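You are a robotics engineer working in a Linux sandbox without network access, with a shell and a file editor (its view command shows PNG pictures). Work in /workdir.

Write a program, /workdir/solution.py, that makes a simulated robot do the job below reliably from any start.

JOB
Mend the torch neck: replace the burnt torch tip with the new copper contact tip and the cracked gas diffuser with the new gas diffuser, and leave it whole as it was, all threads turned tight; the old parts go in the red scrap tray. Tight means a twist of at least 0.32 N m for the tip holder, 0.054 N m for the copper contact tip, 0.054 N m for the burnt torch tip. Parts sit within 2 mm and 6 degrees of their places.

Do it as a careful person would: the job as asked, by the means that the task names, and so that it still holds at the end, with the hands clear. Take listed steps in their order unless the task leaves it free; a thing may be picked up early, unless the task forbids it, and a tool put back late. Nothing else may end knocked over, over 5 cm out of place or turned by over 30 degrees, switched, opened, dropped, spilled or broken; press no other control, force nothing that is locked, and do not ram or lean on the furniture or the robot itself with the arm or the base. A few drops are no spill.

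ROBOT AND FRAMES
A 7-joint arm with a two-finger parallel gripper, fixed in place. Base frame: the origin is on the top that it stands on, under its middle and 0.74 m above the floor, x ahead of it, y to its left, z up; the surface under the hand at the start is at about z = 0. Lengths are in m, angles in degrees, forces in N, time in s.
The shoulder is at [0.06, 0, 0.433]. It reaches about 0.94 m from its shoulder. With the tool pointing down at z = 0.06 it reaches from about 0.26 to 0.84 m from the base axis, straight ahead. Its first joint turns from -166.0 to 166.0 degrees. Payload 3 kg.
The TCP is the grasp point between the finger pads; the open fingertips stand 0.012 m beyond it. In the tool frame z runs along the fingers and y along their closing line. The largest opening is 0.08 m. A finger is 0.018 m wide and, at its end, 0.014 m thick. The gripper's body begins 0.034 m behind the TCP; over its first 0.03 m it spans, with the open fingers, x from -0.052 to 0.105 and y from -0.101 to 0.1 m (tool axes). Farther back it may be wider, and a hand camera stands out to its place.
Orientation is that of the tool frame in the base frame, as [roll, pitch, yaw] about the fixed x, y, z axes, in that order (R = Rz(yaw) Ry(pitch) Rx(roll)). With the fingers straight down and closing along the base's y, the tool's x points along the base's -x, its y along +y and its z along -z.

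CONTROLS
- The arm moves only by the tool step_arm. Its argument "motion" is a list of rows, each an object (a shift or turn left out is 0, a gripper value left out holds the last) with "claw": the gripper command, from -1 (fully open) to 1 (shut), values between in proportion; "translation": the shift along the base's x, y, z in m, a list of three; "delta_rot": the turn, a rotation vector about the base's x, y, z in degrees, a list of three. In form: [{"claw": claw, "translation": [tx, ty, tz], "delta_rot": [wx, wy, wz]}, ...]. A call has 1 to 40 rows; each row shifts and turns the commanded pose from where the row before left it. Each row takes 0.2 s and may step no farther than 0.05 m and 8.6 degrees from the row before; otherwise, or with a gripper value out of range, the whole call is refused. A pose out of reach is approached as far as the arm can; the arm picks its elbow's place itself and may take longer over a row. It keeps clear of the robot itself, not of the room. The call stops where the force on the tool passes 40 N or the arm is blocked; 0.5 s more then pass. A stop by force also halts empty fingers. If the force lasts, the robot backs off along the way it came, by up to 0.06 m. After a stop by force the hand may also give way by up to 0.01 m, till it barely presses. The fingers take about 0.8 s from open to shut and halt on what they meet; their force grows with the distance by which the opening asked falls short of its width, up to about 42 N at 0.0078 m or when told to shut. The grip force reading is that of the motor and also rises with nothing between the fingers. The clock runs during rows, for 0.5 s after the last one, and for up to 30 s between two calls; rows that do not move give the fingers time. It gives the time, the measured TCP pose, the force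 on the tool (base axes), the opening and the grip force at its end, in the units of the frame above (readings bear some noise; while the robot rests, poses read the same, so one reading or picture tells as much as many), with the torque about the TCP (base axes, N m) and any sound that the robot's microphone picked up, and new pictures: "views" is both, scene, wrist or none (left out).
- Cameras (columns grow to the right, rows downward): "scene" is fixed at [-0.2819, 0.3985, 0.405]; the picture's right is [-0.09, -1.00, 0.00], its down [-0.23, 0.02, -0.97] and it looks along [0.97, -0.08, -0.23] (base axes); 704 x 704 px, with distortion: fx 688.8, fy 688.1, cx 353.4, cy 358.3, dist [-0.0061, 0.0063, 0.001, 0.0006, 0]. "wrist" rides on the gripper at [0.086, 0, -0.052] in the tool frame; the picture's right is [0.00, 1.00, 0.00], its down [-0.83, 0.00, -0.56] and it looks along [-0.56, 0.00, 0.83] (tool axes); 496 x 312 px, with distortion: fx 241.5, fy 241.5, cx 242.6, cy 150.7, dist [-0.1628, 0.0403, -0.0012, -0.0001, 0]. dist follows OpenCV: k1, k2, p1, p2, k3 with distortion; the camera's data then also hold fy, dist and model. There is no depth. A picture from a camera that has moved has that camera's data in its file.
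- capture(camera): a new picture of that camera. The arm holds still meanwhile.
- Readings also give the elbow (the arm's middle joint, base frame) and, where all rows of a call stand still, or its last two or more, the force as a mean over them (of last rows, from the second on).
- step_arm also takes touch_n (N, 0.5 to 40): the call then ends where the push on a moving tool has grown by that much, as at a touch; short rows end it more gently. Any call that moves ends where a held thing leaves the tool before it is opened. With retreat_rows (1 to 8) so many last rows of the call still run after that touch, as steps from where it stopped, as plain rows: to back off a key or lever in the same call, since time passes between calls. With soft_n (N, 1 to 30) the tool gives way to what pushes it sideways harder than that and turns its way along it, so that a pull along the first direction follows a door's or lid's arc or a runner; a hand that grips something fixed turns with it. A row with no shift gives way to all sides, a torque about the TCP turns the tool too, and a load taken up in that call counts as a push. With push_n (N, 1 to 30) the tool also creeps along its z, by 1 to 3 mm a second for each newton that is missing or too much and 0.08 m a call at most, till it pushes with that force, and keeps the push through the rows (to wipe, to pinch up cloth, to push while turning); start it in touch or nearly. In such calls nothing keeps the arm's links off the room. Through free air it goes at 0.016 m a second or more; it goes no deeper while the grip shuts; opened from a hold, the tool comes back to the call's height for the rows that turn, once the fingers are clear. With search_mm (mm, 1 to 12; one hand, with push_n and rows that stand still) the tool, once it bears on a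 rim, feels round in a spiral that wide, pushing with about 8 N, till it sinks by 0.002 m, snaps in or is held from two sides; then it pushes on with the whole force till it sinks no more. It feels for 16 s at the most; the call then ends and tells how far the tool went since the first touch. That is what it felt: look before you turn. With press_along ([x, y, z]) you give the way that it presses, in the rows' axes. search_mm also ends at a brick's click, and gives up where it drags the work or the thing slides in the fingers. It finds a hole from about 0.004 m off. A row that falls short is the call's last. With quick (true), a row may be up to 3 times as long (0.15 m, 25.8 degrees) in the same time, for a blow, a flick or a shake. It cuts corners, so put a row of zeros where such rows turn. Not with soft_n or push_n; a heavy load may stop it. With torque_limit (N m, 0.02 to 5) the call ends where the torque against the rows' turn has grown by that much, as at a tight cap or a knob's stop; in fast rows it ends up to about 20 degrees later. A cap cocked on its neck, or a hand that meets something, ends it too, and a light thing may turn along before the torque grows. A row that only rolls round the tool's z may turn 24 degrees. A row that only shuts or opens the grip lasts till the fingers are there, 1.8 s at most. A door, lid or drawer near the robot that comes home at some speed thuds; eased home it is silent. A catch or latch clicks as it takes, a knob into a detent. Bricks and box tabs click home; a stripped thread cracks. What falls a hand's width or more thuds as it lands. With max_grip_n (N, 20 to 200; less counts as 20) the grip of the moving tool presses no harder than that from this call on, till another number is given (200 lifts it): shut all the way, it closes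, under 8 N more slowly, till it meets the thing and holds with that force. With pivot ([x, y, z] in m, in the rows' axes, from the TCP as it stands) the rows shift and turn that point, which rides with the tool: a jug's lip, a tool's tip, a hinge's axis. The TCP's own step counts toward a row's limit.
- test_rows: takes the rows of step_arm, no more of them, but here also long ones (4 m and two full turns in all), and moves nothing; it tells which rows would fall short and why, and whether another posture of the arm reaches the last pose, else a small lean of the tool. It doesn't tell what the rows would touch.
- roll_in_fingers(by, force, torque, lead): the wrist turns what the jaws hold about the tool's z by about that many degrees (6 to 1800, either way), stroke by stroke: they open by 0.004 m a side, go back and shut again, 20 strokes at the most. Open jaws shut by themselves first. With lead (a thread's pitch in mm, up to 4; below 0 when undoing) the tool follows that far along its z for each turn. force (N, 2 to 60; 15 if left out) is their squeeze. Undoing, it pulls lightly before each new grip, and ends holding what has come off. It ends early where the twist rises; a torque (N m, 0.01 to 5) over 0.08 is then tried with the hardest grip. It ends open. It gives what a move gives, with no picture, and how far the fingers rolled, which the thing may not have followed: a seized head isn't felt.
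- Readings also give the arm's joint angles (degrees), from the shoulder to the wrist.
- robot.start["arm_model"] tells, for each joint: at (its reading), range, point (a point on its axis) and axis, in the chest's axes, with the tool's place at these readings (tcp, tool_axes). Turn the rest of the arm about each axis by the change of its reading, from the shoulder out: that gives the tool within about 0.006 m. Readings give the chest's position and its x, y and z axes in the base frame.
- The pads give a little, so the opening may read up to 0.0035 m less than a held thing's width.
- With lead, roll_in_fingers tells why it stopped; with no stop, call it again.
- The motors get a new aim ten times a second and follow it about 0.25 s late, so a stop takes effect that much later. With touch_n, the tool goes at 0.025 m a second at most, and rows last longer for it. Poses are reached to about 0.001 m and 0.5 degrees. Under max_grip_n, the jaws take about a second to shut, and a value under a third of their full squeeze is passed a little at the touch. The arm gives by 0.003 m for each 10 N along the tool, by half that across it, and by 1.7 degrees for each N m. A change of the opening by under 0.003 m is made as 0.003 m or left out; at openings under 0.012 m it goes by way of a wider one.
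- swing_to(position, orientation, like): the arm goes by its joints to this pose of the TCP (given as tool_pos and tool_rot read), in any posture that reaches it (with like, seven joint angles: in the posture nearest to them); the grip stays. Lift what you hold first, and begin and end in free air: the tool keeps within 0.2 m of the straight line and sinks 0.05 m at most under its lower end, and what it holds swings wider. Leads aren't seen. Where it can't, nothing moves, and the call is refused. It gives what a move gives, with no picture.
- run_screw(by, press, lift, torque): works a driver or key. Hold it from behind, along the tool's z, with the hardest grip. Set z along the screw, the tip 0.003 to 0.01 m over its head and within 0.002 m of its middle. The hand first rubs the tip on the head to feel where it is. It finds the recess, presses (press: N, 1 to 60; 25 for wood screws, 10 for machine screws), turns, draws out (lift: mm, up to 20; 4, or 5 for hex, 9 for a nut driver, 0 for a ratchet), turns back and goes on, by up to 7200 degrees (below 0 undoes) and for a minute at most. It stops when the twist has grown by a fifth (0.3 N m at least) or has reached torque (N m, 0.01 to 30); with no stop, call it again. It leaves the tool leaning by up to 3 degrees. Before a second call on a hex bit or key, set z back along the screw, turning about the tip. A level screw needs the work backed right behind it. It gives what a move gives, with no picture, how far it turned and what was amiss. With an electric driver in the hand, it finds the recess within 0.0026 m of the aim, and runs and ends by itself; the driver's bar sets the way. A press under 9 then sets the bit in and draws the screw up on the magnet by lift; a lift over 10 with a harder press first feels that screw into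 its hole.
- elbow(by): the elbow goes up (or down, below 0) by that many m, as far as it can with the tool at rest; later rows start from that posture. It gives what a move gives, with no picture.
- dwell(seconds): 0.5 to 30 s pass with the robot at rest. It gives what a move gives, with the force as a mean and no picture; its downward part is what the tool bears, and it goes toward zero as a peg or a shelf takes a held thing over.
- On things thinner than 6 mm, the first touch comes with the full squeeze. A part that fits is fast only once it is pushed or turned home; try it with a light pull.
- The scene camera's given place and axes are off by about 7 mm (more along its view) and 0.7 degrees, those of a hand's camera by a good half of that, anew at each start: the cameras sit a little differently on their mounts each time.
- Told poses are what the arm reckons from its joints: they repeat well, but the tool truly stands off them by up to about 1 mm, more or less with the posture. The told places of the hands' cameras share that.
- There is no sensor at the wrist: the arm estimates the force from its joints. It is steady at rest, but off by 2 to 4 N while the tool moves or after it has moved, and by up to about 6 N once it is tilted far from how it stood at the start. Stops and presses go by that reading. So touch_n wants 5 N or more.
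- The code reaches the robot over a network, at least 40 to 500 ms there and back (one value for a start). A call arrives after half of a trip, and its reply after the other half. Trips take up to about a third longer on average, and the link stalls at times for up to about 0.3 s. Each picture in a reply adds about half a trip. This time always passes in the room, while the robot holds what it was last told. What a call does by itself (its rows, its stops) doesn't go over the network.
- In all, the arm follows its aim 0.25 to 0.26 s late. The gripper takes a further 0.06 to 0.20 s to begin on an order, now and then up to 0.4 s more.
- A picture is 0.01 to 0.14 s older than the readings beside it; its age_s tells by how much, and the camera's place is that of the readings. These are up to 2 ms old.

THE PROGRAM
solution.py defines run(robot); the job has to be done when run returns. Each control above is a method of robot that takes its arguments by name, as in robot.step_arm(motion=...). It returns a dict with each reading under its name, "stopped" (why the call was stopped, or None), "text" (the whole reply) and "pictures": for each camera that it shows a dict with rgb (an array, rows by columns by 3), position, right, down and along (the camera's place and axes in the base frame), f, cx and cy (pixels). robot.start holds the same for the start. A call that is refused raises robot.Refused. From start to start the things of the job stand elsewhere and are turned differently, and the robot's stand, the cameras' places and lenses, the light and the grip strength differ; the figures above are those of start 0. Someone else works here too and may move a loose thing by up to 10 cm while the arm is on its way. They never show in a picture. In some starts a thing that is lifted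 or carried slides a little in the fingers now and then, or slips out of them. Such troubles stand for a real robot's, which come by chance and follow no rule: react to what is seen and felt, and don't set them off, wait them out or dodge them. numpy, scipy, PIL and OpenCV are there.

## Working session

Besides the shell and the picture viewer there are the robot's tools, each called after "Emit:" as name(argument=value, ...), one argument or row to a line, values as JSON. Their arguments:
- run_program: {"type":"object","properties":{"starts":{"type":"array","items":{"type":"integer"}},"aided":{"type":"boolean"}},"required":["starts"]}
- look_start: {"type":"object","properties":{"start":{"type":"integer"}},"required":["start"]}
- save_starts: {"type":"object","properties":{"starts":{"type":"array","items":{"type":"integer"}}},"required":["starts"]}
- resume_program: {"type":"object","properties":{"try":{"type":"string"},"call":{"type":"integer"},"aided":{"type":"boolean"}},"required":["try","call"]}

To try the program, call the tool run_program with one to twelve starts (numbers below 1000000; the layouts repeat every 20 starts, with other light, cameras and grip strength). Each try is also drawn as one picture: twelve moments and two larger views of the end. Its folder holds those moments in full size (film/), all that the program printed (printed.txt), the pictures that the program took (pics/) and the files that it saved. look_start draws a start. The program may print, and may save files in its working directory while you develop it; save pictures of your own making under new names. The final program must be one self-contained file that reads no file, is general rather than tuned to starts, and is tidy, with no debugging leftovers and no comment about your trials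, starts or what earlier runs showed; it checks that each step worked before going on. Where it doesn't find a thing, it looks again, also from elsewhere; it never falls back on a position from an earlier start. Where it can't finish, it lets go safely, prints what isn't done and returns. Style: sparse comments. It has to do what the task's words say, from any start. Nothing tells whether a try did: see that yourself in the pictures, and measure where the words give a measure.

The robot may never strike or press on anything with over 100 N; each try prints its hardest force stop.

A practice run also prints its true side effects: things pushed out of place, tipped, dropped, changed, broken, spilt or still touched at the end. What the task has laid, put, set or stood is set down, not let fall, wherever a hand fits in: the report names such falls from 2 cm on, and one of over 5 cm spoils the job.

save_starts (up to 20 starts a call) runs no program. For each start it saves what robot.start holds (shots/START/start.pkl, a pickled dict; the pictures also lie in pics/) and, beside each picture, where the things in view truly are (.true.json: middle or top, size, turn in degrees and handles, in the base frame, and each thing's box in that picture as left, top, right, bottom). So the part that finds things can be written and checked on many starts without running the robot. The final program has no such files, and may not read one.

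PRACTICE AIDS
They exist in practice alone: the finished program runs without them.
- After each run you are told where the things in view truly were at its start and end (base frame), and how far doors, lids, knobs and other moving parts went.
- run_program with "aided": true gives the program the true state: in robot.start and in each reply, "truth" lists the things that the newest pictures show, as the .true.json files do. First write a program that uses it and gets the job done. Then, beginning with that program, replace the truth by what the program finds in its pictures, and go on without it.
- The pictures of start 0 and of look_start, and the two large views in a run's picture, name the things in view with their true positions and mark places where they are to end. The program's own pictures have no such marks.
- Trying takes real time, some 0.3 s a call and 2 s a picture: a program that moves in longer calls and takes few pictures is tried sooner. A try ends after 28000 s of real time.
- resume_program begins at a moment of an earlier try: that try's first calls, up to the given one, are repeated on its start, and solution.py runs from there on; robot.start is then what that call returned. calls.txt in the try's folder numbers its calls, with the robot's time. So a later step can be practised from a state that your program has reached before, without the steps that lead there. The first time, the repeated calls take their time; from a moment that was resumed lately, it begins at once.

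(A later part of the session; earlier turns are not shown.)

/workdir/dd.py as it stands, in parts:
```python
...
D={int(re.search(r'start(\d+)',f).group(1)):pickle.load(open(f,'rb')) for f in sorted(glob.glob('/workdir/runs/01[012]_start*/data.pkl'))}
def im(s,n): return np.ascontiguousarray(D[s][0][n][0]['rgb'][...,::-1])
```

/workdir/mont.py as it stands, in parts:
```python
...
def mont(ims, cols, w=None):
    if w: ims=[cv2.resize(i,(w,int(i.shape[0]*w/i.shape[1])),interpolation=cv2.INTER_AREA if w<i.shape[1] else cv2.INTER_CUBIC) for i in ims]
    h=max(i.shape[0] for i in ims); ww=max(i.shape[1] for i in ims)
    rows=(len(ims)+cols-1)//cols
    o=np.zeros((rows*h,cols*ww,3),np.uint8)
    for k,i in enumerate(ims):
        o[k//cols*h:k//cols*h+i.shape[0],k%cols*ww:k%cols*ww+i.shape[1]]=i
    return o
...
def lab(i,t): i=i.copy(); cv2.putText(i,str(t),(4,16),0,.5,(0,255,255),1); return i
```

```bash
cd /workdir && ls && cat src/a_geom.py
```

```text
base.py
cam.py
col.py
dd.py
dv.py
e1.py
fitik.py
fix.pkl
kin.py
mont.py
pics
runs
shots
solution.py
src
start0
t1.py
v
"""Mend the torch neck: swap the contact tip and the gas diffuser, then press the nozzle back on."""
import itertools

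import cv2
import numpy as np
from scipy.optimize import least_squares
from scipy.spatial.transform import Rotation

UP = np.array([0.0, 0.0, 1.0])
FINGER_END = 0.012


class Failed(Exception):
    """A step could not be done."""


class Dropped(Exception):
    """The held part left the fingers."""


# ---------------------------------------------------------------- geometry

def norm(v):
    return np.linalg.norm(v, axis=-1)


def unit(v):
    return np.asarray(v, float) / norm(v)[..., None]


def turn(vector):
    return Rotation.from_rotvec(vector, degrees=True).as_matrix()


def turn_between(a, b):
    return Rotation.from_matrix(b @ np.swapaxes(a, -1, -2)).as_rotvec(degrees=True)


def heading(angle):
    a = np.radians(angle)
    return np.stack([np.cos(a), np.sin(a), 0 * a], -1)


def bearing(v):
    return np.degrees(np.arctan2(v[..., 1], v[..., 0]))


def wrap(angle):
    return (angle + 180) % 360 - 180


def at_height(p, z):
    return np.array([p[0], p[1], z])


def grid(*axes):
    return np.array(list(itertools.product(*axes)), float)


def axes_along(z):
    """A frame whose third axis is z."""
    x = unit(np.cross(UP if abs(z[2]) < 0.9 else [0, 1, 0], z))
    return np.column_stack([x, np.cross(z, x), z])


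def tool_axes(yaw, pitch=0.0, roll=0.0):
    """Fingers down with the camera's side toward yaw; pitch raises the camera's side."""
    return turn(yaw * UP) @ turn([180, 0, 0]) @ turn([0, pitch, 0]) @ turn([roll, 0, 0])


def yaw_and_lean(axes):
    side = np.cross(-UP, axes[:, 2])
    lean = side / max(norm(side), 1e-9) * np.degrees(np.arctan2(norm(side), -axes[2, 2]))
    return np.array([bearing((turn(-lean) @ axes)[:, 0]), lean[0], lean[1]])


def from_yaw_and_lean(values):
    values = np.atleast_2d(values)
    lean = np.column_stack([values[:, 1:], np.zeros(len(values))])
    return turn(lean) @ turn(values[:, :1] * UP) @ turn([180, 0, 0])


class Solid:
    """A box (three half sizes) or a cylinder along its third axis (radius, half length)."""

    def __init__(self, centre, half, axes=np.eye(3)):
        self.centre, self.half, self.axes = np.array(centre, float), np.array(half, float), axes
        extent = self.half if len(half) == 3 else self.half[[0, 0, 1]]
        self.corners = self.centre + (grid(*[(-1, 1)] * 3) * extent) @ axes.T
        self.low, self.high = self.corners.min(0), self.corners.max(0)

    def distance(self, points):
        local = np.abs((points - self.centre) @ self.axes)
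        if len(self.half) == 2:
            local = np.stack([np.hypot(local[..., 0], local[..., 1]), local[..., 2]], -1)
        out = local - self.half
        return norm(np.maximum(out, 0)) + np.minimum(out.max(-1), 0)


def post(place, radius, bottom, top):
    return Solid(at_height(place, (bottom + top) / 2), (radius, (top - bottom) / 2))


def clearance(balls, solids, far=0.03):
    """For each set of balls (x, y, z, radius), the least gap to the solids, capped at far."""
    gaps = np.full(balls.shape[:-1], far)
    lowest = balls[..., 2] - balls[..., 3] - far
    for solid in solids:
        near = lowest < solid.high[2]
        some = balls[near]
        reach = some[:, 3:] + far
        close = ((some[:, :2] > solid.low[:2] - reach) & (some[:, :2] < solid.high[:2] + reach)).all(1)
        near[near] = close
        gaps[near] = np.minimum(gaps[near], solid.distance(some[close, :3]) - some[close, 3])
    return gaps.min(-1)


def carried(balls, places, axes):
    """Balls given in the tool's frame, at each of the tool's poses."""
    centres = places[:, None] + balls[:, :3] @ np.swapaxes(axes, 1, 2)
    return np.concatenate([centres, np.broadcast_to(balls[:, 3:], centres.shape[:2] + (1,))], 2)


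def finger_balls(opening):
    slices = [(0.012, 0, 0.014), (0.006, 0, 0.014), (0, 0, 0.014), (-0.008, 0, 0.016),
              (-0.016, 0.002, 0.021), (-0.025, 0.004, 0.027)]
    return np.array([(x, side * (opening / 2 + y), z, 0) for z, inner, outer in slices for side in (-1, 1)
                     for x in np.linspace(-0.009, 0.009, 4) for y in np.linspace(inner, outer, 3)])


def hand_balls():
    span = np.linspace(-0.091, 0.091, 19)
    body = [(side * x, y, z, 0.01) for side in (-1, 1) for y in span
            for x, z in ((0.003, -0.044), (0.011, -0.044), (0.014, -0.058), (0.018, -0.074), (0.022, -0.09))]
    box = grid((-0.034, -0.046), (-0.024, -0.012, 0, 0.012, 0.024), (-0.051, -0.065, -0.08, -0.095), (0.007,))
    camera = grid((-0.01, 0, 0.01), (-0.01, 0, 0.01), (-0.022, -0.013, -0.004), (0.008,))
    camera[:, :3] = camera[:, :3] @ turn([0, -34, 0]).T + [0.086, 0, -0.052]
    bracket = np.linspace([0.035, 0, -0.1, 0.012], [0.085, 0, -0.07, 0.012], 6)
    wrist = [(0, 0, -0.125, 0.05), (0, 0, -0.17, 0.058), (0, 0, -0.21, 0.062), (0, 0, -0.235, 0.055),
             (0, 0.065, -0.125, 0.032), (0, -0.065, -0.125, 0.032)]
    return np.vstack([body, box, camera, bracket, wrist])


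HAND = hand_balls()
BENCH = Solid((0, 0, -0.5), (3, 3, 0.5))
PEDESTAL = Solid((-0.065, 0, 0.05), (0.235, 0.23, 0.055))


class Kinematics:
    def __init__(self, start):
        model = start["arm_model"]
        chest, origin = np.array(start["chest axes"], float).T, np.array(start["chest position"], float)
        self.rest = np.array(model["at"], float)
        self.low, self.high = np.array(model["range"], float).T
        self.points = np.array(model["point"]) @ chest.T + origin
        self.axes = unit(np.array(model["axis"]) @ chest.T)
        self.tcp = chest @ model["tcp"] + origin
        self.tool = Rotation.from_matrix(chest @ np.array(model["tool_axes"]).T).as_matrix()
        self.skew = np.cross(np.eye(3), self.axes[:, None])

    def forward(self, joints):
        angles = np.radians(joints - self.rest)[..., None, None]
        turns = np.eye(3) + np.sin(angles) * self.skew + (1 - np.cos(angles)) * (self.skew @ self.skew)
        frame, shift = np.tile(np.eye(3), (len(joints), 1, 1)), np.zeros((len(joints), 3))
        points, axes = np.empty((2, len(joints), 7, 3))
        for i in range(7):
            points[:, i], axes[:, i] = frame @ self.points[i] + shift, frame @ self.axes[i]
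            frame = frame @ turns[:, i]
            shift = points[:, i] - frame @ self.points[i]
        return frame @ self.tcp + shift, frame @ self.tool, points, axes

    def solve(self, places, axes, joints, rounds):
        """Least-motion inverse kinematics; also tells which poses are reached with room to spare."""
        for _ in range(rounds):
            tcp, tool, points, hinges = self.forward(joints)
            error = np.hstack([places - tcp, 0.3 * np.radians(turn_between(tool, axes))])
            rates = np.concatenate([np.cross(hinges, tcp[:, None] - points), 0.3 * hinges], 2)
            square = np.swapaxes(rates, 1, 2) @ rates + 1e-5 * np.eye(6)
            step = np.degrees(rates @ np.linalg.solve(square, error[..., None]))[..., 0]
            joints = joints + step * np.minimum(1, 15 / (np.abs(step).max(1, keepdims=True) + 1e-9))
        inside = ((joints > self.low + 3) & (joints < self.high - 3)).all(1)
        return joints, inside & (joints[:, 3] > 42) & (norm(error) < 0.002)

    def posture(self, places, axes):
        """The plain elbow-up posture for each pose."""
        way = bearing(places - self.points[0])
        seeds = np.tile([0.0, 30, 0, 125, 0, 25, 0], (len(places), 1))
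        seeds[:, 0] = way
        middle = (self.low[6] + self.high[6]) / 2
        yaws = np.array([yaw_and_lean(a)[0] for a in axes])
        seeds[:, 6] = middle + wrap(way - yaws + 180 - middle)
        return self.solve(places, axes, seeds, 20)

    def link_balls(self, joints):
        _, _, points, axes = self.forward(joints)
        elbow, wrist, across = points[:, 3], points[:, 4], axes[:, 5]
        centres = [wrist + (elbow - wrist) * u + across * side
                   for u in (0, 0.2, 0.4, 0.6, 0.8) for side in (-0.06, 0, 0.06)]
        return np.concatenate([np.stack(centres, 1), np.full((len(joints), len(centres), 1), 0.06)], 2)
```

```bash
cd /workdir && cat src/b_arm.py && cat src/c_see.py && cat src/dbg.py
```

```text
# ---------------------------------------------------------------- motion

class Arm:
    def __init__(self, robot):
        self.robot = robot
        self.model = Kinematics(robot.start)
        self.solids = {"bench": [BENCH], "pedestal": [PEDESTAL]}
        self.claw = -1.0
        self.load = np.zeros((0, 4))
        self.read(robot.start, 1.0)

    def read(self, reply, trust):
        """Takes a reply in; trust is how far the commanded pose is taken to be the measured one."""
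        self.reply = reply
        self.place = np.array(reply["tool_pos"], float)
        self.axes = Rotation.from_euler("xyz", reply["tool_rot"], degrees=True).as_matrix()
        self.joints = np.array(reply["joint angles"], float)
        self.force = np.array(reply.get("mean force", reply["wrist_force"]), float)
        self.width = reply["width"]
        if trust == 1 or reply["stopped"]:
            self.aim, self.aim_axes = self.place, self.axes
        else:
            self.aim = self.aim + trust * (self.place - self.aim)
            self.aim_axes = turn(trust * turn_between(self.aim_axes, self.axes)) @ self.aim_axes
        if self.holding and (self.width < 0.003 or "left the tool" in (reply["stopped"] or "")):
            self.load = np.zeros((0, 4))
            raise Dropped
        return reply

    @property
    def holding(self):
        return len(self.load) > 0

    def obstacles(self, ignore=()):
        return [solid for name, group in self.solids.items() if name not in ignore for solid in group]

    def send(self, places, axes, trust=0.4, **options):
        """Passes through the poses, a row for each; returns why it stopped, if it did."""
        for first in range(0, len(places), 40):
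            rows = []
            for place, frame in zip(places[first:first + 40], axes[first:first + 40]):
                rows.append({"claw": self.claw, "translation": (place - self.aim).tolist(),
                             "delta_rot": turn_between(self.aim_axes, frame).tolist()})
                self.aim, self.aim_axes = place, frame
            if self.read(self.robot.step_arm(motion=rows, **options), trust)["stopped"]:
                return self.reply["stopped"]
        return None

    def stay(self, rows=3, **options):
        return self.send([self.aim] * rows, [self.aim_axes] * rows, trust=0, **options)

    def line(self, place, axes=None, step=0.01, **options):
        swing = np.zeros(3) if axes is None else turn_between(self.aim_axes, axes)
        count = int(max(1, np.ceil(norm(place - self.aim) / step - 1e-6), np.ceil(norm(swing) / 6)))
        share = np.arange(1, count + 1)[:, None] / count
        return self.send(self.aim + share * (place - self.aim), turn(share * swing) @ self.aim_axes, **options)

    def move(self, place, axes=None, step=0.01):
        stopped = self.line(place, axes, step)
        if stopped or norm(self.place - place) > 0.005:
            raise Failed(f"the hand did not get where it was sent ({stopped or 'it fell short'})")

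    def settle(self, place, axes, within=0.0004):
        for _ in range(5):
            if norm(self.place - place) < within and norm(turn_between(self.axes, axes)) < 0.7:
                break
            self.line(self.aim + 0.7 * (place - self.place),
                      turn(0.5 * turn_between(self.axes, axes)) @ self.aim_axes, trust=0)
        self.aim, self.aim_axes = self.place, self.axes

    def open_to(self, opening):
        self.load = np.zeros((0, 4))
        self.claw = float(np.clip(1 - opening / 0.04, -1, 1))
        self.stay(2)

    def shut(self, force):
        self.claw = 1.0
        self.stay(4, max_grip_n=force)
        return self.width

    def gaps(self, places, axes, joints, ignore=()):
        balls = carried(np.vstack([HAND, finger_balls(self.width), self.load]), places, axes)
        return clearance(np.concatenate([balls, self.model.link_balls(joints)], 1), self.obstacles(ignore))

    def paths(self, place, axes):
        """Ways to a pose, the low and short ones first."""
        begin, end = yaw_and_lean(self.aim_axes), yaw_and_lean(axes)
        spin = wrap(end[0] - begin[0])
        stride = 0.03 if self.holding else 0.04
        top = max(self.aim[2], place[2])
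        middle = (self.aim + place) / 2
        aside = np.cross(UP, heading(bearing(place - self.aim)))
        bends = [0 * UP, 0.1 * aside, -0.1 * aside]
        for level, bend, way in itertools.product(
                [None, top] + [z for z in (0.12, 0.18, 0.24, 0.32, 0.4) if z > top + 0.01],
                bends, (spin, spin - 360 * np.sign(spin))):
            end[0] = begin[0] + way
            if level is None:
                corners = [(self.aim, 0), (middle + bend, 0.5), (place, 1)]
            else:
                corners = [(self.aim, 0), (at_height(self.aim, level), 0), (at_height(middle + bend, level), 0.5),
                           (at_height(place, level), 1), (place, 1)]
            states = []
            for (p, u), (q, v) in zip(corners, corners[1:]):
                count = int(np.ceil(max(norm(q - p) / stride, (v - u) * (abs(way) + norm((end - begin)[1:])) / 8)))
                states += list(np.linspace([*p, *(begin + u * (end - begin))],
                                           [*q, *(begin + v * (end - begin))], count + 1)[1:])
            yield np.array(states or [[*place, *end]])

    def route(self, place, axes, then=()):
        """A clear way to the pose, after which the poses in then are within reach too; or None."""
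        paths = sorted(self.paths(place, axes), key=len)
        rows = len(paths[-1])
        states = np.array([np.vstack([p, np.tile(p[-1], (rows - len(p), 1))]) for p in paths])
        joints, good = np.tile(self.joints, (len(paths), 1)), np.ones(len(paths), bool)
        track = []
        for state in np.swapaxes(states, 0, 1):
            joints, reached = self.model.solve(state[:, :3], from_yaw_and_lean(state[:, 3:]), joints, 3)
            good &= reached | (len(track) < 2)
            track.append(joints)
            if not good.any():
                return None
        for later_place, later_axes in then:
            joints, reached = self.model.solve(later_place, later_axes, joints, 8)
            good &= reached
        here = self.gaps(self.aim[None], self.aim_axes[None], self.joints[None])[0]
        for i in np.flatnonzero(good):
            places, frames = paths[i][:, :3], from_yaw_and_lean(paths[i][:, 3:])
            way = np.array(track)[:len(places), i]
            gaps = self.gaps(places, frames, way)
            needed = np.minimum(0.016, np.minimum(here + 0.15 * norm(places - self.aim),
                                                  gaps[-1] + 0.15 * norm(places - place)) - 0.001)
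            if gaps[-1] < 0.002 or (gaps < needed).any():
                continue
            halves = (places[1:] + places[:-1]) / 2
            between = from_yaw_and_lean((paths[i][1:, 3:] + paths[i][:-1, 3:]) / 2) if len(halves) else None
            if between is None or (self.gaps(halves, between, (way[1:] + way[:-1]) / 2)
                                   >= np.minimum(needed[1:], needed[:-1])).all():
                return places, frames
        return None

    def go(self, place, axes, then=()):
        """Travels to the pose by a clear way; False if there is none."""
        way = self.route(place, axes, then)
        if way is None:
            return False
        stopped = self.send(*way)
        if stopped or norm(self.place - place) > 0.006:
            raise Failed(f"the arm was held up on its way ({stopped or 'it fell short'})")
        return True


# ---------------------------------------------------------------- pictures

class View:
    """A picture with its camera; fix holds the mount's error as a turn and a shift."""

    def __init__(self, picture, fix=np.zeros(6), hand=None):
        self.scale = np.array([picture["f"], picture.get("fy", picture["f"])])
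        self.middle = np.array([picture["cx"], picture["cy"]])
        self.dist = np.array(picture.get("dist", np.zeros(5)), float)
        self.told_axes = Rotation.from_matrix(
            np.column_stack([picture["right"], picture["down"], picture["along"]])).as_matrix()
        self.told_place = np.array(picture["position"], float)
        self.hand = hand
        self.correct(fix)

        rgb = cv2.GaussianBlur(np.asarray(picture["rgb"], np.float32), (0, 0), 0.6) + 6
        ratios = np.log(rgb / rgb[..., 1:2])
        bench = (np.abs(ratios[..., 0] + 0.15) < 0.12) & (np.abs(ratios[..., 2] + 0.07) < 0.15) & (rgb[..., 1] > 55)
        tone = np.median(rgb[bench], 0) if bench.mean() > 0.03 else np.array([120, 132, 121])
        rgb = rgb / tone.astype(np.float32)
        self.shape = rgb.shape[:2]
        self.warm, self.blue = np.log(rgb[..., 0] / rgb[..., 1]), np.log(rgb[..., 2] / rgb[..., 1])
        self.light, self.red = rgb.mean(2), np.ascontiguousarray(rgb[..., 0])
        self.copper = 0.9 * rgb[..., 0] - 1.3 * rgb[..., 1] + 0.4 * rgb[..., 2]

    def correct(self, fix):
        self.axes = self.told_axes @ turn(fix[:3])
        self.place = self.told_place + self.told_axes @ fix[3:]

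    def flat(self, points):
        """Where points would show without distortion, in pixels from the middle."""
        local = (points - self.place) @ self.axes
        return local[..., :2] / np.maximum(local[..., 2:], 0.005) * self.scale[0]

    def pixels(self, points):
        x, y = np.moveaxis(self.flat(points) / self.scale[0], -1, 0)
        k1, k2, p1, p2, k3 = self.dist
        r = np.minimum(x * x + y * y, 3)
        gain = 1 + r * (k1 + r * (k2 + r * k3))
        return np.stack([x * gain + 2 * p1 * x * y + p2 * (r + 2 * x * x),
                         y * gain + 2 * p2 * x * y + p1 * (r + 2 * y * y)], -1) * self.scale + self.middle

    def straight(self, pixels):
        matrix = np.array([[self.scale[0], 0, self.middle[0]], [0, self.scale[1], self.middle[1]], [0, 0, 1]])
        return cv2.undistortPointsIter(np.array(pixels, float).reshape(-1, 1, 2), matrix, self.dist,
                                       None, None, (3, 30, 1e-6))[:, 0] * self.scale[0]

    def on_plane(self, flat, point, normal=UP):
        rays = np.column_stack([flat / self.scale[0], np.ones(len(flat))]) @ self.axes.T
        return self.place + rays * ((point - self.place) @ normal / (rays @ normal))[:, None]

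    def pixel_size(self, point):
        return norm(point - self.place) / self.scale[0]

    def sample(self, image, points, outside=np.nan):
        where = np.clip(self.pixels(points), -9, 9999).astype(np.float32)
        return cv2.remap(image.astype(np.float32), where.reshape(-1, where.shape[-2], 2), None, cv2.INTER_LINEAR,
                         borderMode=cv2.BORDER_CONSTANT, borderValue=outside).reshape(where.shape[:-1])

    def cover(self, groups, grow=0):
        """The pixels that the convex hulls of these groups of points take up."""
        mask = np.zeros(self.shape, np.uint8)
        for points in groups:
            if ((points - self.place) @ self.axes[:, 2]).min() > 0.005:
                hull = points[cv2.convexHull(self.flat(points).astype(np.float32), returnPoints=False)[:, 0]]
                rim = np.linspace(hull, np.roll(hull, -1, 0), 12, axis=1).reshape(-1, 3)
                cv2.fillPoly(mask, [np.round(np.clip(self.pixels(rim), -3000, 3000)).astype(np.int32)], 1)
        return widen(mask, grow)

    def fingers(self, grow=5):
        if self.hand is None:
            return np.zeros(self.shape, bool)
        place, axes, opening = self.hand
        points = finger_balls(opening)[:, :3]
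        halves = [points[(side * points[:, 1] >= 0) & zone] for side in (-1, 1)
                  for zone in (points[:, 2] > -0.01, points[:, 2] < -0.005)]
        halves += [np.vstack([h, h[h[:, 2] < -0.02] - [0, 0, 0.02]]) for h in halves[1::2]]
        return self.cover([place + h @ axes.T for h in halves], grow)

    def colour(self, name):
        warm, blue, light = self.warm, self.blue, self.light
        if name == "yellow":
            return (blue < -1.2) & (warm > 0.1) & (warm < 0.6)
        if name == "red":
            return (warm > 0.9) & (blue > -0.25)
        if name == "blue":
            return (warm < -0.15) & (blue > 0.35)
        if name == "copper":
            return (warm > 0.42) & (blue < -0.3 * warm) & (blue > -1.1)
        if name == "white":
            return (warm > 0.05) & (warm < 0.24) & (blue > -0.16) & (light > 0.62)
        return (np.abs(warm) < 0.06) & (np.abs(blue) < 0.1) & (light > 0.55)


def widen(mask, by):
    return cv2.dilate(mask.astype(np.uint8), cv2.getStructuringElement(cv2.MORPH_ELLIPSE, (2 * by + 1,) * 2)) > 0


def blobs(mask, least, join=1):
    """The connected patches of a mask, largest first."""
    joined = ~widen(~widen(mask, join), join)
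    count, labels, stats, _ = cv2.connectedComponentsWithStats(joined.astype(np.uint8))
    order = sorted(range(1, count), key=lambda i: -stats[i, cv2.CC_STAT_AREA])
    return [labels == i for i in order[:40] if stats[i, cv2.CC_STAT_AREA] >= least]


def outline(view, soft, level, hidden, count=160):
    """The outer rim of the largest patch where soft passes level, finer than a pixel."""
    rows, columns = np.nonzero(soft > level)
    if len(rows) < 6:
        return np.zeros((0, 2))
    top, left = max(rows.min() - 2, 0), max(columns.min() - 2, 0)
    patch = soft[top:rows.max() + 3, left:columns.max() + 3].astype(np.float32)
    fine = cv2.resize(patch, None, fx=4, fy=4, interpolation=cv2.INTER_LINEAR) > level
    rims, _ = cv2.findContours(fine.astype(np.uint8), cv2.RETR_EXTERNAL, cv2.CHAIN_APPROX_NONE)
    if not rims:
        return np.zeros((0, 2))
    rim = (max(rims, key=cv2.contourArea)[:, 0] + 0.5) / 4 - 0.5 + [left, top]
    column, row = np.clip(np.round(rim), 0, np.array(view.shape[::-1]) - 1).astype(int).T
    rim = rim[(rim > 1.5).all(1) & (rim < np.array(view.shape[::-1]) - 2.5).all(1) & ~hidden[row, column]]
    return view.straight(rim[::max(1, len(rim) // count)]) if len(rim) else np.zeros((0, 2))


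def outside_by(points, shape):
    """How far picture points lie outside the convex hull of shape."""
    hull = shape[cv2.convexHull(shape.astype(np.float32), returnPoints=False)[:, 0]]
    edges = np.roll(hull, -1, 0) - hull
    normals = np.column_stack([edges[:, 1], -edges[:, 0]]) / (norm(edges)[:, None] + 1e-9)
    return (points @ normals.T - (hull * normals).sum(1)).max(1)


def fit_outline(pieces_of, guess, spread, seen, slack=1.0):
    """Moves a body of convex pieces till it shows the rims seen; gives its values and the rims' misfit."""
    guess, spread = np.array(guess, float), np.array(spread, float)

    def misses(x):
        pieces = pieces_of(guess + x[:-1] * spread)
        return np.concatenate([np.min([outside_by(rim, view.flat(p)) for p in pieces], 0) - 0.7 * x[-1]
                               for view, rim in seen]) / slack

    best = least_squares(lambda x: np.concatenate([misses(x), 0.5 * x]), np.zeros(len(guess) + 1),
                         loss="soft_l1", max_nfev=25)
    best = least_squares(lambda x: np.concatenate([misses(x), 0.5 * x]), best.x, loss="cauchy", max_nfev=15)
    return guess + best.x[:-1] * spread, float(np.minimum(np.abs(misses(best.x)), 3).mean() * slack)


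def find_ring(view, guess, inner, outer, within, normal=UP):
    """The middle of the brightest ring with a dark bore on the plane through guess, and its contrast."""
    step = max(inner / 8, within / 250)
    frame = axes_along(normal)[:, :2]
    half, size = int((within + outer) / step) + 2, int(outer / step) + 1
    offsets = np.moveaxis(np.mgrid[-half:half + 1, -half:half + 1], 0, -1) * step
    patch = view.sample(view.red, guess + offsets @ frame.T, 0)
    radii = norm(offsets[half - size:half + size + 1, half - size:half + size + 1])
    angles = bearing(offsets[half - size:half + size + 1, half - size:half + size + 1]) % 360 // 60
    ring = (radii > inner + 0.2 * (outer - inner)) & (radii < outer - 0.2 * (outer - inner))
    mean = lambda zone: cv2.filter2D(patch, -1, zone.astype(np.float32) / zone.sum())
    rim, bore = np.min([mean(ring & (angles == k)) for k in range(6)], 0), mean(radii < 0.8 * inner)
    score = np.where(norm(offsets) < within, (rim - bore) / (rim + bore + 0.2), -1)
    best = np.unravel_index(score.argmax(), score.shape)
    return guess + frame @ offsets[best], score[best]


def trace_bore(view, centre, radius, normal=UP):
    """Picture points on the edge of a dark bore, or None where no round edge shows."""
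    frame = axes_along(normal)[:, :2]
    ways = heading(np.arange(0, 360, 7.5))[:, :2]
    radii = np.linspace(0.6, 1.35, 46) * radius
    for _ in range(3):
        profiles = view.sample(view.red, centre + (ways @ frame.T)[:, None] * radii[:, None], 0)
        slope = np.gradient(cv2.GaussianBlur(profiles, (9, 1), 1.5), axis=1)
        weights = np.maximum(slope - 0.5 * slope.max(1, keepdims=True), 0) + 1e-9
        edge = ways * (weights @ radii / weights.sum(1))[:, None]
        circle = least_squares(lambda x: (norm(edge - x[:2] * radius) / radius - x[2]) / 0.02, [0, 0, 1], loss="cauchy")
        kept = np.abs(circle.fun) * 0.02 * radius < max(0.05 * radius, 0.5 * view.pixel_size(centre))
        points = centre + edge[kept] @ frame.T
        centre = centre + frame @ circle.x[:2] * radius
    if kept.mean() < 0.7 or abs(circle.x[2] - 1) > 0.2:
        return None
    return view.flat(points)


def fit_bore(seen, guess, radius, normal=UP, rise=0.0):
    """A bore's middle from its traced edges; rise is how unsure its place along the normal is."""
    frame = axes_along(normal)

    def misses(x):
        centre = guess + frame @ [x[0] / 1000, x[1] / 1000, x[2] * rise]
        return np.concatenate([(norm(view.on_plane(edge, centre, normal) - centre) - radius - x[3] / 1000)
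                               / view.pixel_size(centre) for view, edge in seen] + [[0.3 * x[2], 0.3 * x[3]]])

    x = least_squares(misses, np.zeros(4), loss="soft_l1", f_scale=0.4).x
    return guess + frame @ [x[0] / 1000, x[1] / 1000, x[2] * rise], radius + x[3] / 1000


def fit_mount(seen, centre, radius):
    """The hand camera's error on its mount, and the place of a level bore that it saw from many sides."""
    spread = np.array([0.4, 0.4, 0.4, 0.004, 0.004, 0.004])

    def misses(x):
        middle = centre + [x[6] / 1000, x[7] / 1000, 0]
        out = []
        for view, edge in seen:
            view.correct(x[:6] * spread)
            out.append((norm(view.on_plane(edge, middle) - middle) - radius - x[8] / 1000) / view.pixel_size(middle))
        return np.concatenate(out + [x[:6]])

    best = least_squares(misses, np.zeros(9), loss="soft_l1")
    misfit = np.abs(misses(best.x)[:-6]).mean()
    return best.x[:6] * spread, centre + [best.x[6] / 1000, best.x[7] / 1000, 0], misfit


import pickle, time, builtins
_log=open('log.txt','w',buffering=1)
def log(*a): builtins.print(*a,file=_log)
def tr(r,*names):
    for t in r.get('truth',[]):
        if any(n in t['name'] for n in names): log('   TRUE',t['name'],t.get('centre'),t['yaw'],t.get('tilt'))
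_read=Arm.read
def read(self,r,trust):
    skip=("joints allow a turn about the tool's z of",'mean force','t','tool_pos','tool_rot','wrist_force','torque','width','grip_force','joint angles','elbow','chest position','chest axes','stops so far')
    extra=[l[:150] for l in r['text'].split('\n') if l.split(':')[0] not in skip]
    log('  . t',r['t'],r['tool_pos'],r['tool_rot'],'F',r['wrist_force'],'w',r['width'],'q',[round(q) for q in r['joint angles']],*extra)
    return _read(self,r,trust)
Arm.read=read
```

```bash
cd /workdir && cat e1.py mont.py dv.py dd.py t1.py
```

```text
def leaflet_solid(c,yaw):
    A=turn(yaw*UP); L=A@turn([-28,0,0])
    return Solid(at_height(c,0)+A@[0,-0.0965,0]+L@[0,0.055,0.15],(0.218,0.063,0.158),L)
def run(robot):
    a=Arm(robot); T={}; out={}
    def upd(r):
        for t in r.get('truth',[]): T[t['name']]=t
    def shot(n):
        r=robot.capture(camera='wrist'); upd(r); out[n]=(r['pictures']['wrist'],a.place,a.axes,a.width,r['truth'])
    upd(robot.start)
    N=at_height(T['copper torch nozzle']['centre'],0.14); az=bearing(N-[0.06,0,0])
    if a.place[2]<0.35: a.move(at_height(a.place,0.36),step=0.03)
    a.solids['low']=[Solid((0,0,0),(3,3,0.28))]
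    for k,(d,p) in enumerate(((-0.04,12),(0.06,30),(0.16,40))):
        log(a.go(at_height(N+d*heading(az),0.36),tool_axes(az,p))); shot('s%d'%k)
    del a.solids['low']
    a.solids['leaflet']=[leaflet_solid(T['torch leaflet']['centre'],T['torch leaflet']['yaw'])]
    A=turn(T['copper torch nozzle']['yaw']*UP)
    a.solids['torch']=[post(N,0.014,0,0.14),Solid(at_height(N,0.02),(0.028,0.023,0.02),A),Solid(at_height(N,0.004),(0.06,0.04,0.009),A)]
    a.solids['tray']=[Solid(at_height(T['scrap']['top'],0.015),(0.075,0.055,0.015),A)]
    a.solids['rack']=[Solid(at_height(N,0.01)+A@[0.2,-0.02,0],(0.053,0.015,0.01),A)]
    k=0
    for yaw,off,pitch in ((0,(0,0.05,-0.11),0),(0,(0,0,-0.03),0),(90,(0,0,-0.03),0),(90,(0,-0.06,-0.1),0),(135,(0.03,0,-0.04),25),(180,(0,0,-0.03),0),(180,(-0.04,0.06,-0.1),0),(270,(0,-0.05,-0.11),0),(270,(0,0,-0.03),0),(225,(0,0,-0.04),-20)):
        R=tool_axes(az+yaw,pitch); ok=a.go(N+R@off,R); log('cal',k,ok)
        if ok and abs(a.joints[2])>25:
            a.read(robot.elbow(by=0.1),1)
        if ok: shot('c%d'%k)
        k+=1
    for name,key in (('copper contact tip','t'),('new gas diffuser','d')):
        if name not in T: log('missing',name); continue
        c=np.array(T[name]['centre']); k=0
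        for yaw,dist in ((0,0.2),(0,0.13),(90,0.14),(180,0.14),(-90,0.14)):
            for pitch,extra in ((15,0),(0,0),(30,0),(15,0.08),(15,0.14)):
                R=tool_axes(bearing(c)+yaw,pitch); p=c-R@(np.array([0.086,0,-0.052])+(dist+extra)*np.array([-0.56,0,0.83]))
                j,ok=a.model.posture(p[None],R[None])
                if ok[0] and a.gaps(p[None],R[None],j)[0]>0.012 and a.go(p,R):
                    shot(key+str(k)); break
            else: log('no view',key,k)
            k+=1
    a.move(a.place+0.03*UP)
    pickle.dump((out,T,robot.start),open('data.pkl','wb'))
import cv2, numpy as np, sys
def mont(ims, cols, w=None):
    if w: ims=[cv2.resize(i,(w,int(i.shape[0]*w/i.shape[1])),interpolation=cv2.INTER_AREA if w<i.shape[1] else cv2.INTER_CUBIC) for i in ims]
    h=max(i.shape[0] for i in ims); ww=max(i.shape[1] for i in ims)
    rows=(len(ims)+cols-1)//cols
    o=np.zeros((rows*h,cols*ww,3),np.uint8)
    for k,i in enumerate(ims):
        o[k//cols*h:k//cols*h+i.shape[0],k%cols*ww:k%cols*ww+i.shape[1]]=i
    return o
import pickle
def pk(path,cam='wrist'):
    r=pickle.load(open(path,'rb')); return r, r['pictures'][cam]
def bgr(path,cam='wrist'): return np.ascontiguousarray(pk(path,cam)[1]['rgb'][...,::-1])
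def lab(i,t): i=i.copy(); cv2.putText(i,str(t),(4,16),0,.5,(0,255,255),1); return i
exec(open('/workdir/base.py').read()); exec(open('/workdir/cam.py').read())
from mont import *
import json
def truth(s):
    d={}
    for c in ('scene','wrist'):
        for t in json.load(open(f'/workdir/shots/{s}/pics/000_{c}.true.json'))['things']: d[t['name']]=t
    return d
def frame(c,yaw):
    R=Rot.from_euler('z',yaw,degrees=True); return lambda P: R.apply(P)+[c[0],c[1],0]
def draw(im,v,P,z=1,col=(0,255,255),closed=True):
    P=np.array(P); Q=np.concatenate([np.linspace(P[i],P[(i+1)%len(P)],12) for i in range(len(P)-(0 if closed else 1))])
    cv2.polylines(im,[(((v.project(Q)+.5)*z-.5)*16).astype(np.int32)],False,col,1,cv2.LINE_AA,4)
def ortho(v,F,z,half=(0.07,0.05),res=0.0002,c=(0,0)):
    xs=np.arange(-half[0],half[0],res)+c[0]; ys=np.arange(half[1],-half[1],-res)+c[1]; X,Y=np.meshgrid(xs,ys)
    uv=v.project(F(np.c_[X.ravel(),Y.ravel(),np.full(X.size,z)])).reshape(X.shape+(2,)).astype(np.float32)
    im=cv2.remap(np.ascontiguousarray(v.rgb[...,::-1]),uv[...,0],uv[...,1],cv2.INTER_CUBIC)
    for x in np.arange(-0.5,0.5,0.01):
        i=int(round((x-xs[0])/res)); j=int(round((ys[0]-x)/res))
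        if 0<=i<im.shape[1]: im[::4,i]=(0,255,255) if abs(x)>1e-6 else (0,0,255)
        if 0<=j<im.shape[0]: im[j,::4]=(0,255,255) if abs(x)>1e-6 else (0,0,255)
    return im
import glob,pickle,re,cv2,numpy as np
from mont import *
D={int(re.search(r'start(\d+)',f).group(1)):pickle.load(open(f,'rb')) for f in sorted(glob.glob('/workdir/runs/01[012]_start*/data.pkl'))}
def im(s,n): return np.ascontiguousarray(D[s][0][n][0]['rgb'][...,::-1])
exec(open('src/a_geom.py').read()); exec(open('src/c_see.py').read())
from dd import *
np.set_printoptions(precision=2,suppress=True,linewidth=200)
FIX={}
for s in sorted(D):
    out,T,st=D[s]; N=at_height(T['copper torch nozzle']['centre'],0.14); seen=[]; sc=[]
    for n,(pic,p,R,w,_) in out.items():
        if n[0] not in 'c': continue
        v=View(pic,hand=(p,R,w)); c,score=find_ring(v,N,0.0075,0.0103,0.015); e=trace_bore(v,c,0.0075); sc.append(score if e is not None else -score)
        if e is not None: seen.append((v,e))
    fix,c,mis=fit_mount(seen,N,0.0075); FIX[s]=(fix,c)
    per=np.array([np.r_[fit_bore([x],c,0.0075)[0][:2]-c[:2],fit_bore([x],c,0.0075)[1]] for x in seen])*1000
    print(s,len(seen),'sc%.2f'%min(sc),fix[:3],fix[3:]*1000,(c-N)[:2]*1000,'%.2f'%mis,'view sd',per[:,:2].std(0),'max %.2f'%np.abs(per[:,:2]).max(),'r %.2f %.2f'%(per[:,2].mean(),per[:,2].std()))
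pickle.dump(FIX,open('fix.pkl','wb'))
```

View /workdir/start0/pics/000_scene.png

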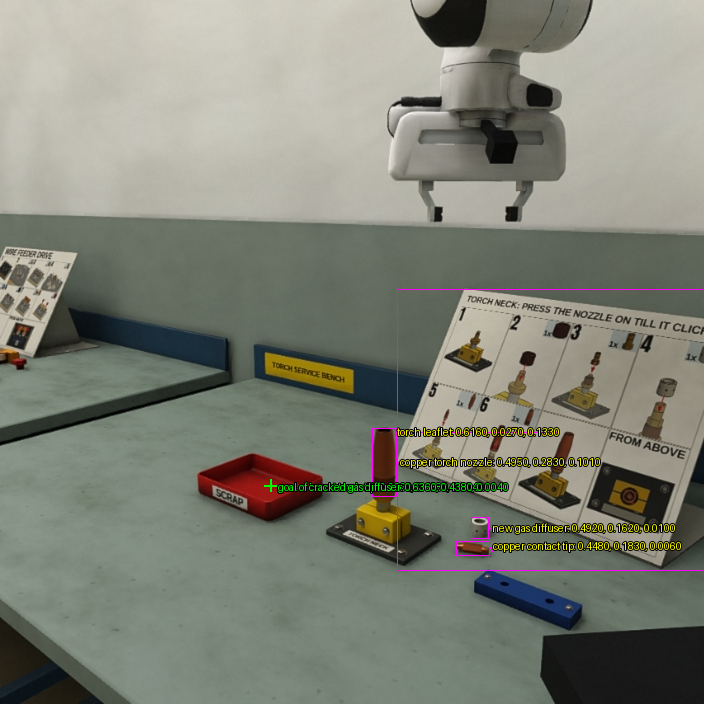

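```bash
cd /workdir && cat > m1.py <<'E'
from dd import *
ims=[lab(im(s,n),f'{s} {n}') for s in (0,1,4,15) for n in ('s0','s1','s2') if n in D[s][0]]
cv2.imwrite('v/a.png',mont(ims,3))
import json
print(json.dumps(D[0][1],indent=0)[:2500].replace('\n',' '))
E
python m1.py
```

```text
{ "new gas diffuser": { "name": "new gas diffuser", "centre": [ 0.492, 0.162, 0.01 ], "size": [ 0.021, 0.021, 0.019 ], "yaw": -93.0, "tilt": 0, "foot_top_z": [ 0.0, 0.019 ] }, "copper contact tip": { "name": "copper contact tip", "centre": [ 0.448, 0.183, 0.006 ], "size": [ 0.012, 0.012, 0.038 ], "yaw": -113.0, "tilt": 90, "foot_top_z": [ 0.0, 0.012 ] }, "copper torch nozzle": { "name": "copper torch nozzle", "centre": [ 0.495, 0.283, 0.101 ], "size": [ 0.027, 0.027, 0.078 ], "yaw": -135.0, "tilt": 0, "foot_top_z": [ 0.062, 0.14 ] }, "burnt torch tip": { "name": "burnt torch tip", "centre": [ 0.495, 0.283, 0.119 ], "size": [ 0.012, 0.012, 0.038 ], "yaw": -135.0, "tilt": 0, "foot_top_z": [ 0.1, 0.138 ] }, "scrap": { "name": "scrap", "top": [ 0.636, 0.438, 0.004 ], "size": [ 0.144, 0.104 ], "yaw": -135.0 }, "torch leaflet": { "name": "torch leaflet", "centre": [ 0.616, 0.027, 0.133 ], "size": [ 0.42, 0.193, 0.265 ], "yaw": -144.0, "tilt": 0, "foot_top_z": [ 0.0, 0.265 ] }, "cracked gas diffuser": { "name": "cracked gas diffuser", "centre": [ 0.495, 0.283, 0.097 ], "size": [ 0.021, 0.021, 0.019 ], "yaw": -135.0, "tilt": 0, "foot_top_z": [ 0.087, 0.106 ] }, "red scrap tray": { "name": "red scrap tray", "centre": [ 0.636, 0.438, 0.015 ], "size": [ 0.15, 0.11, 0.03 ], "yaw": -135.0, "tilt": 0, "foot_top_z": [ 0.0, 0.03 ] } }
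```

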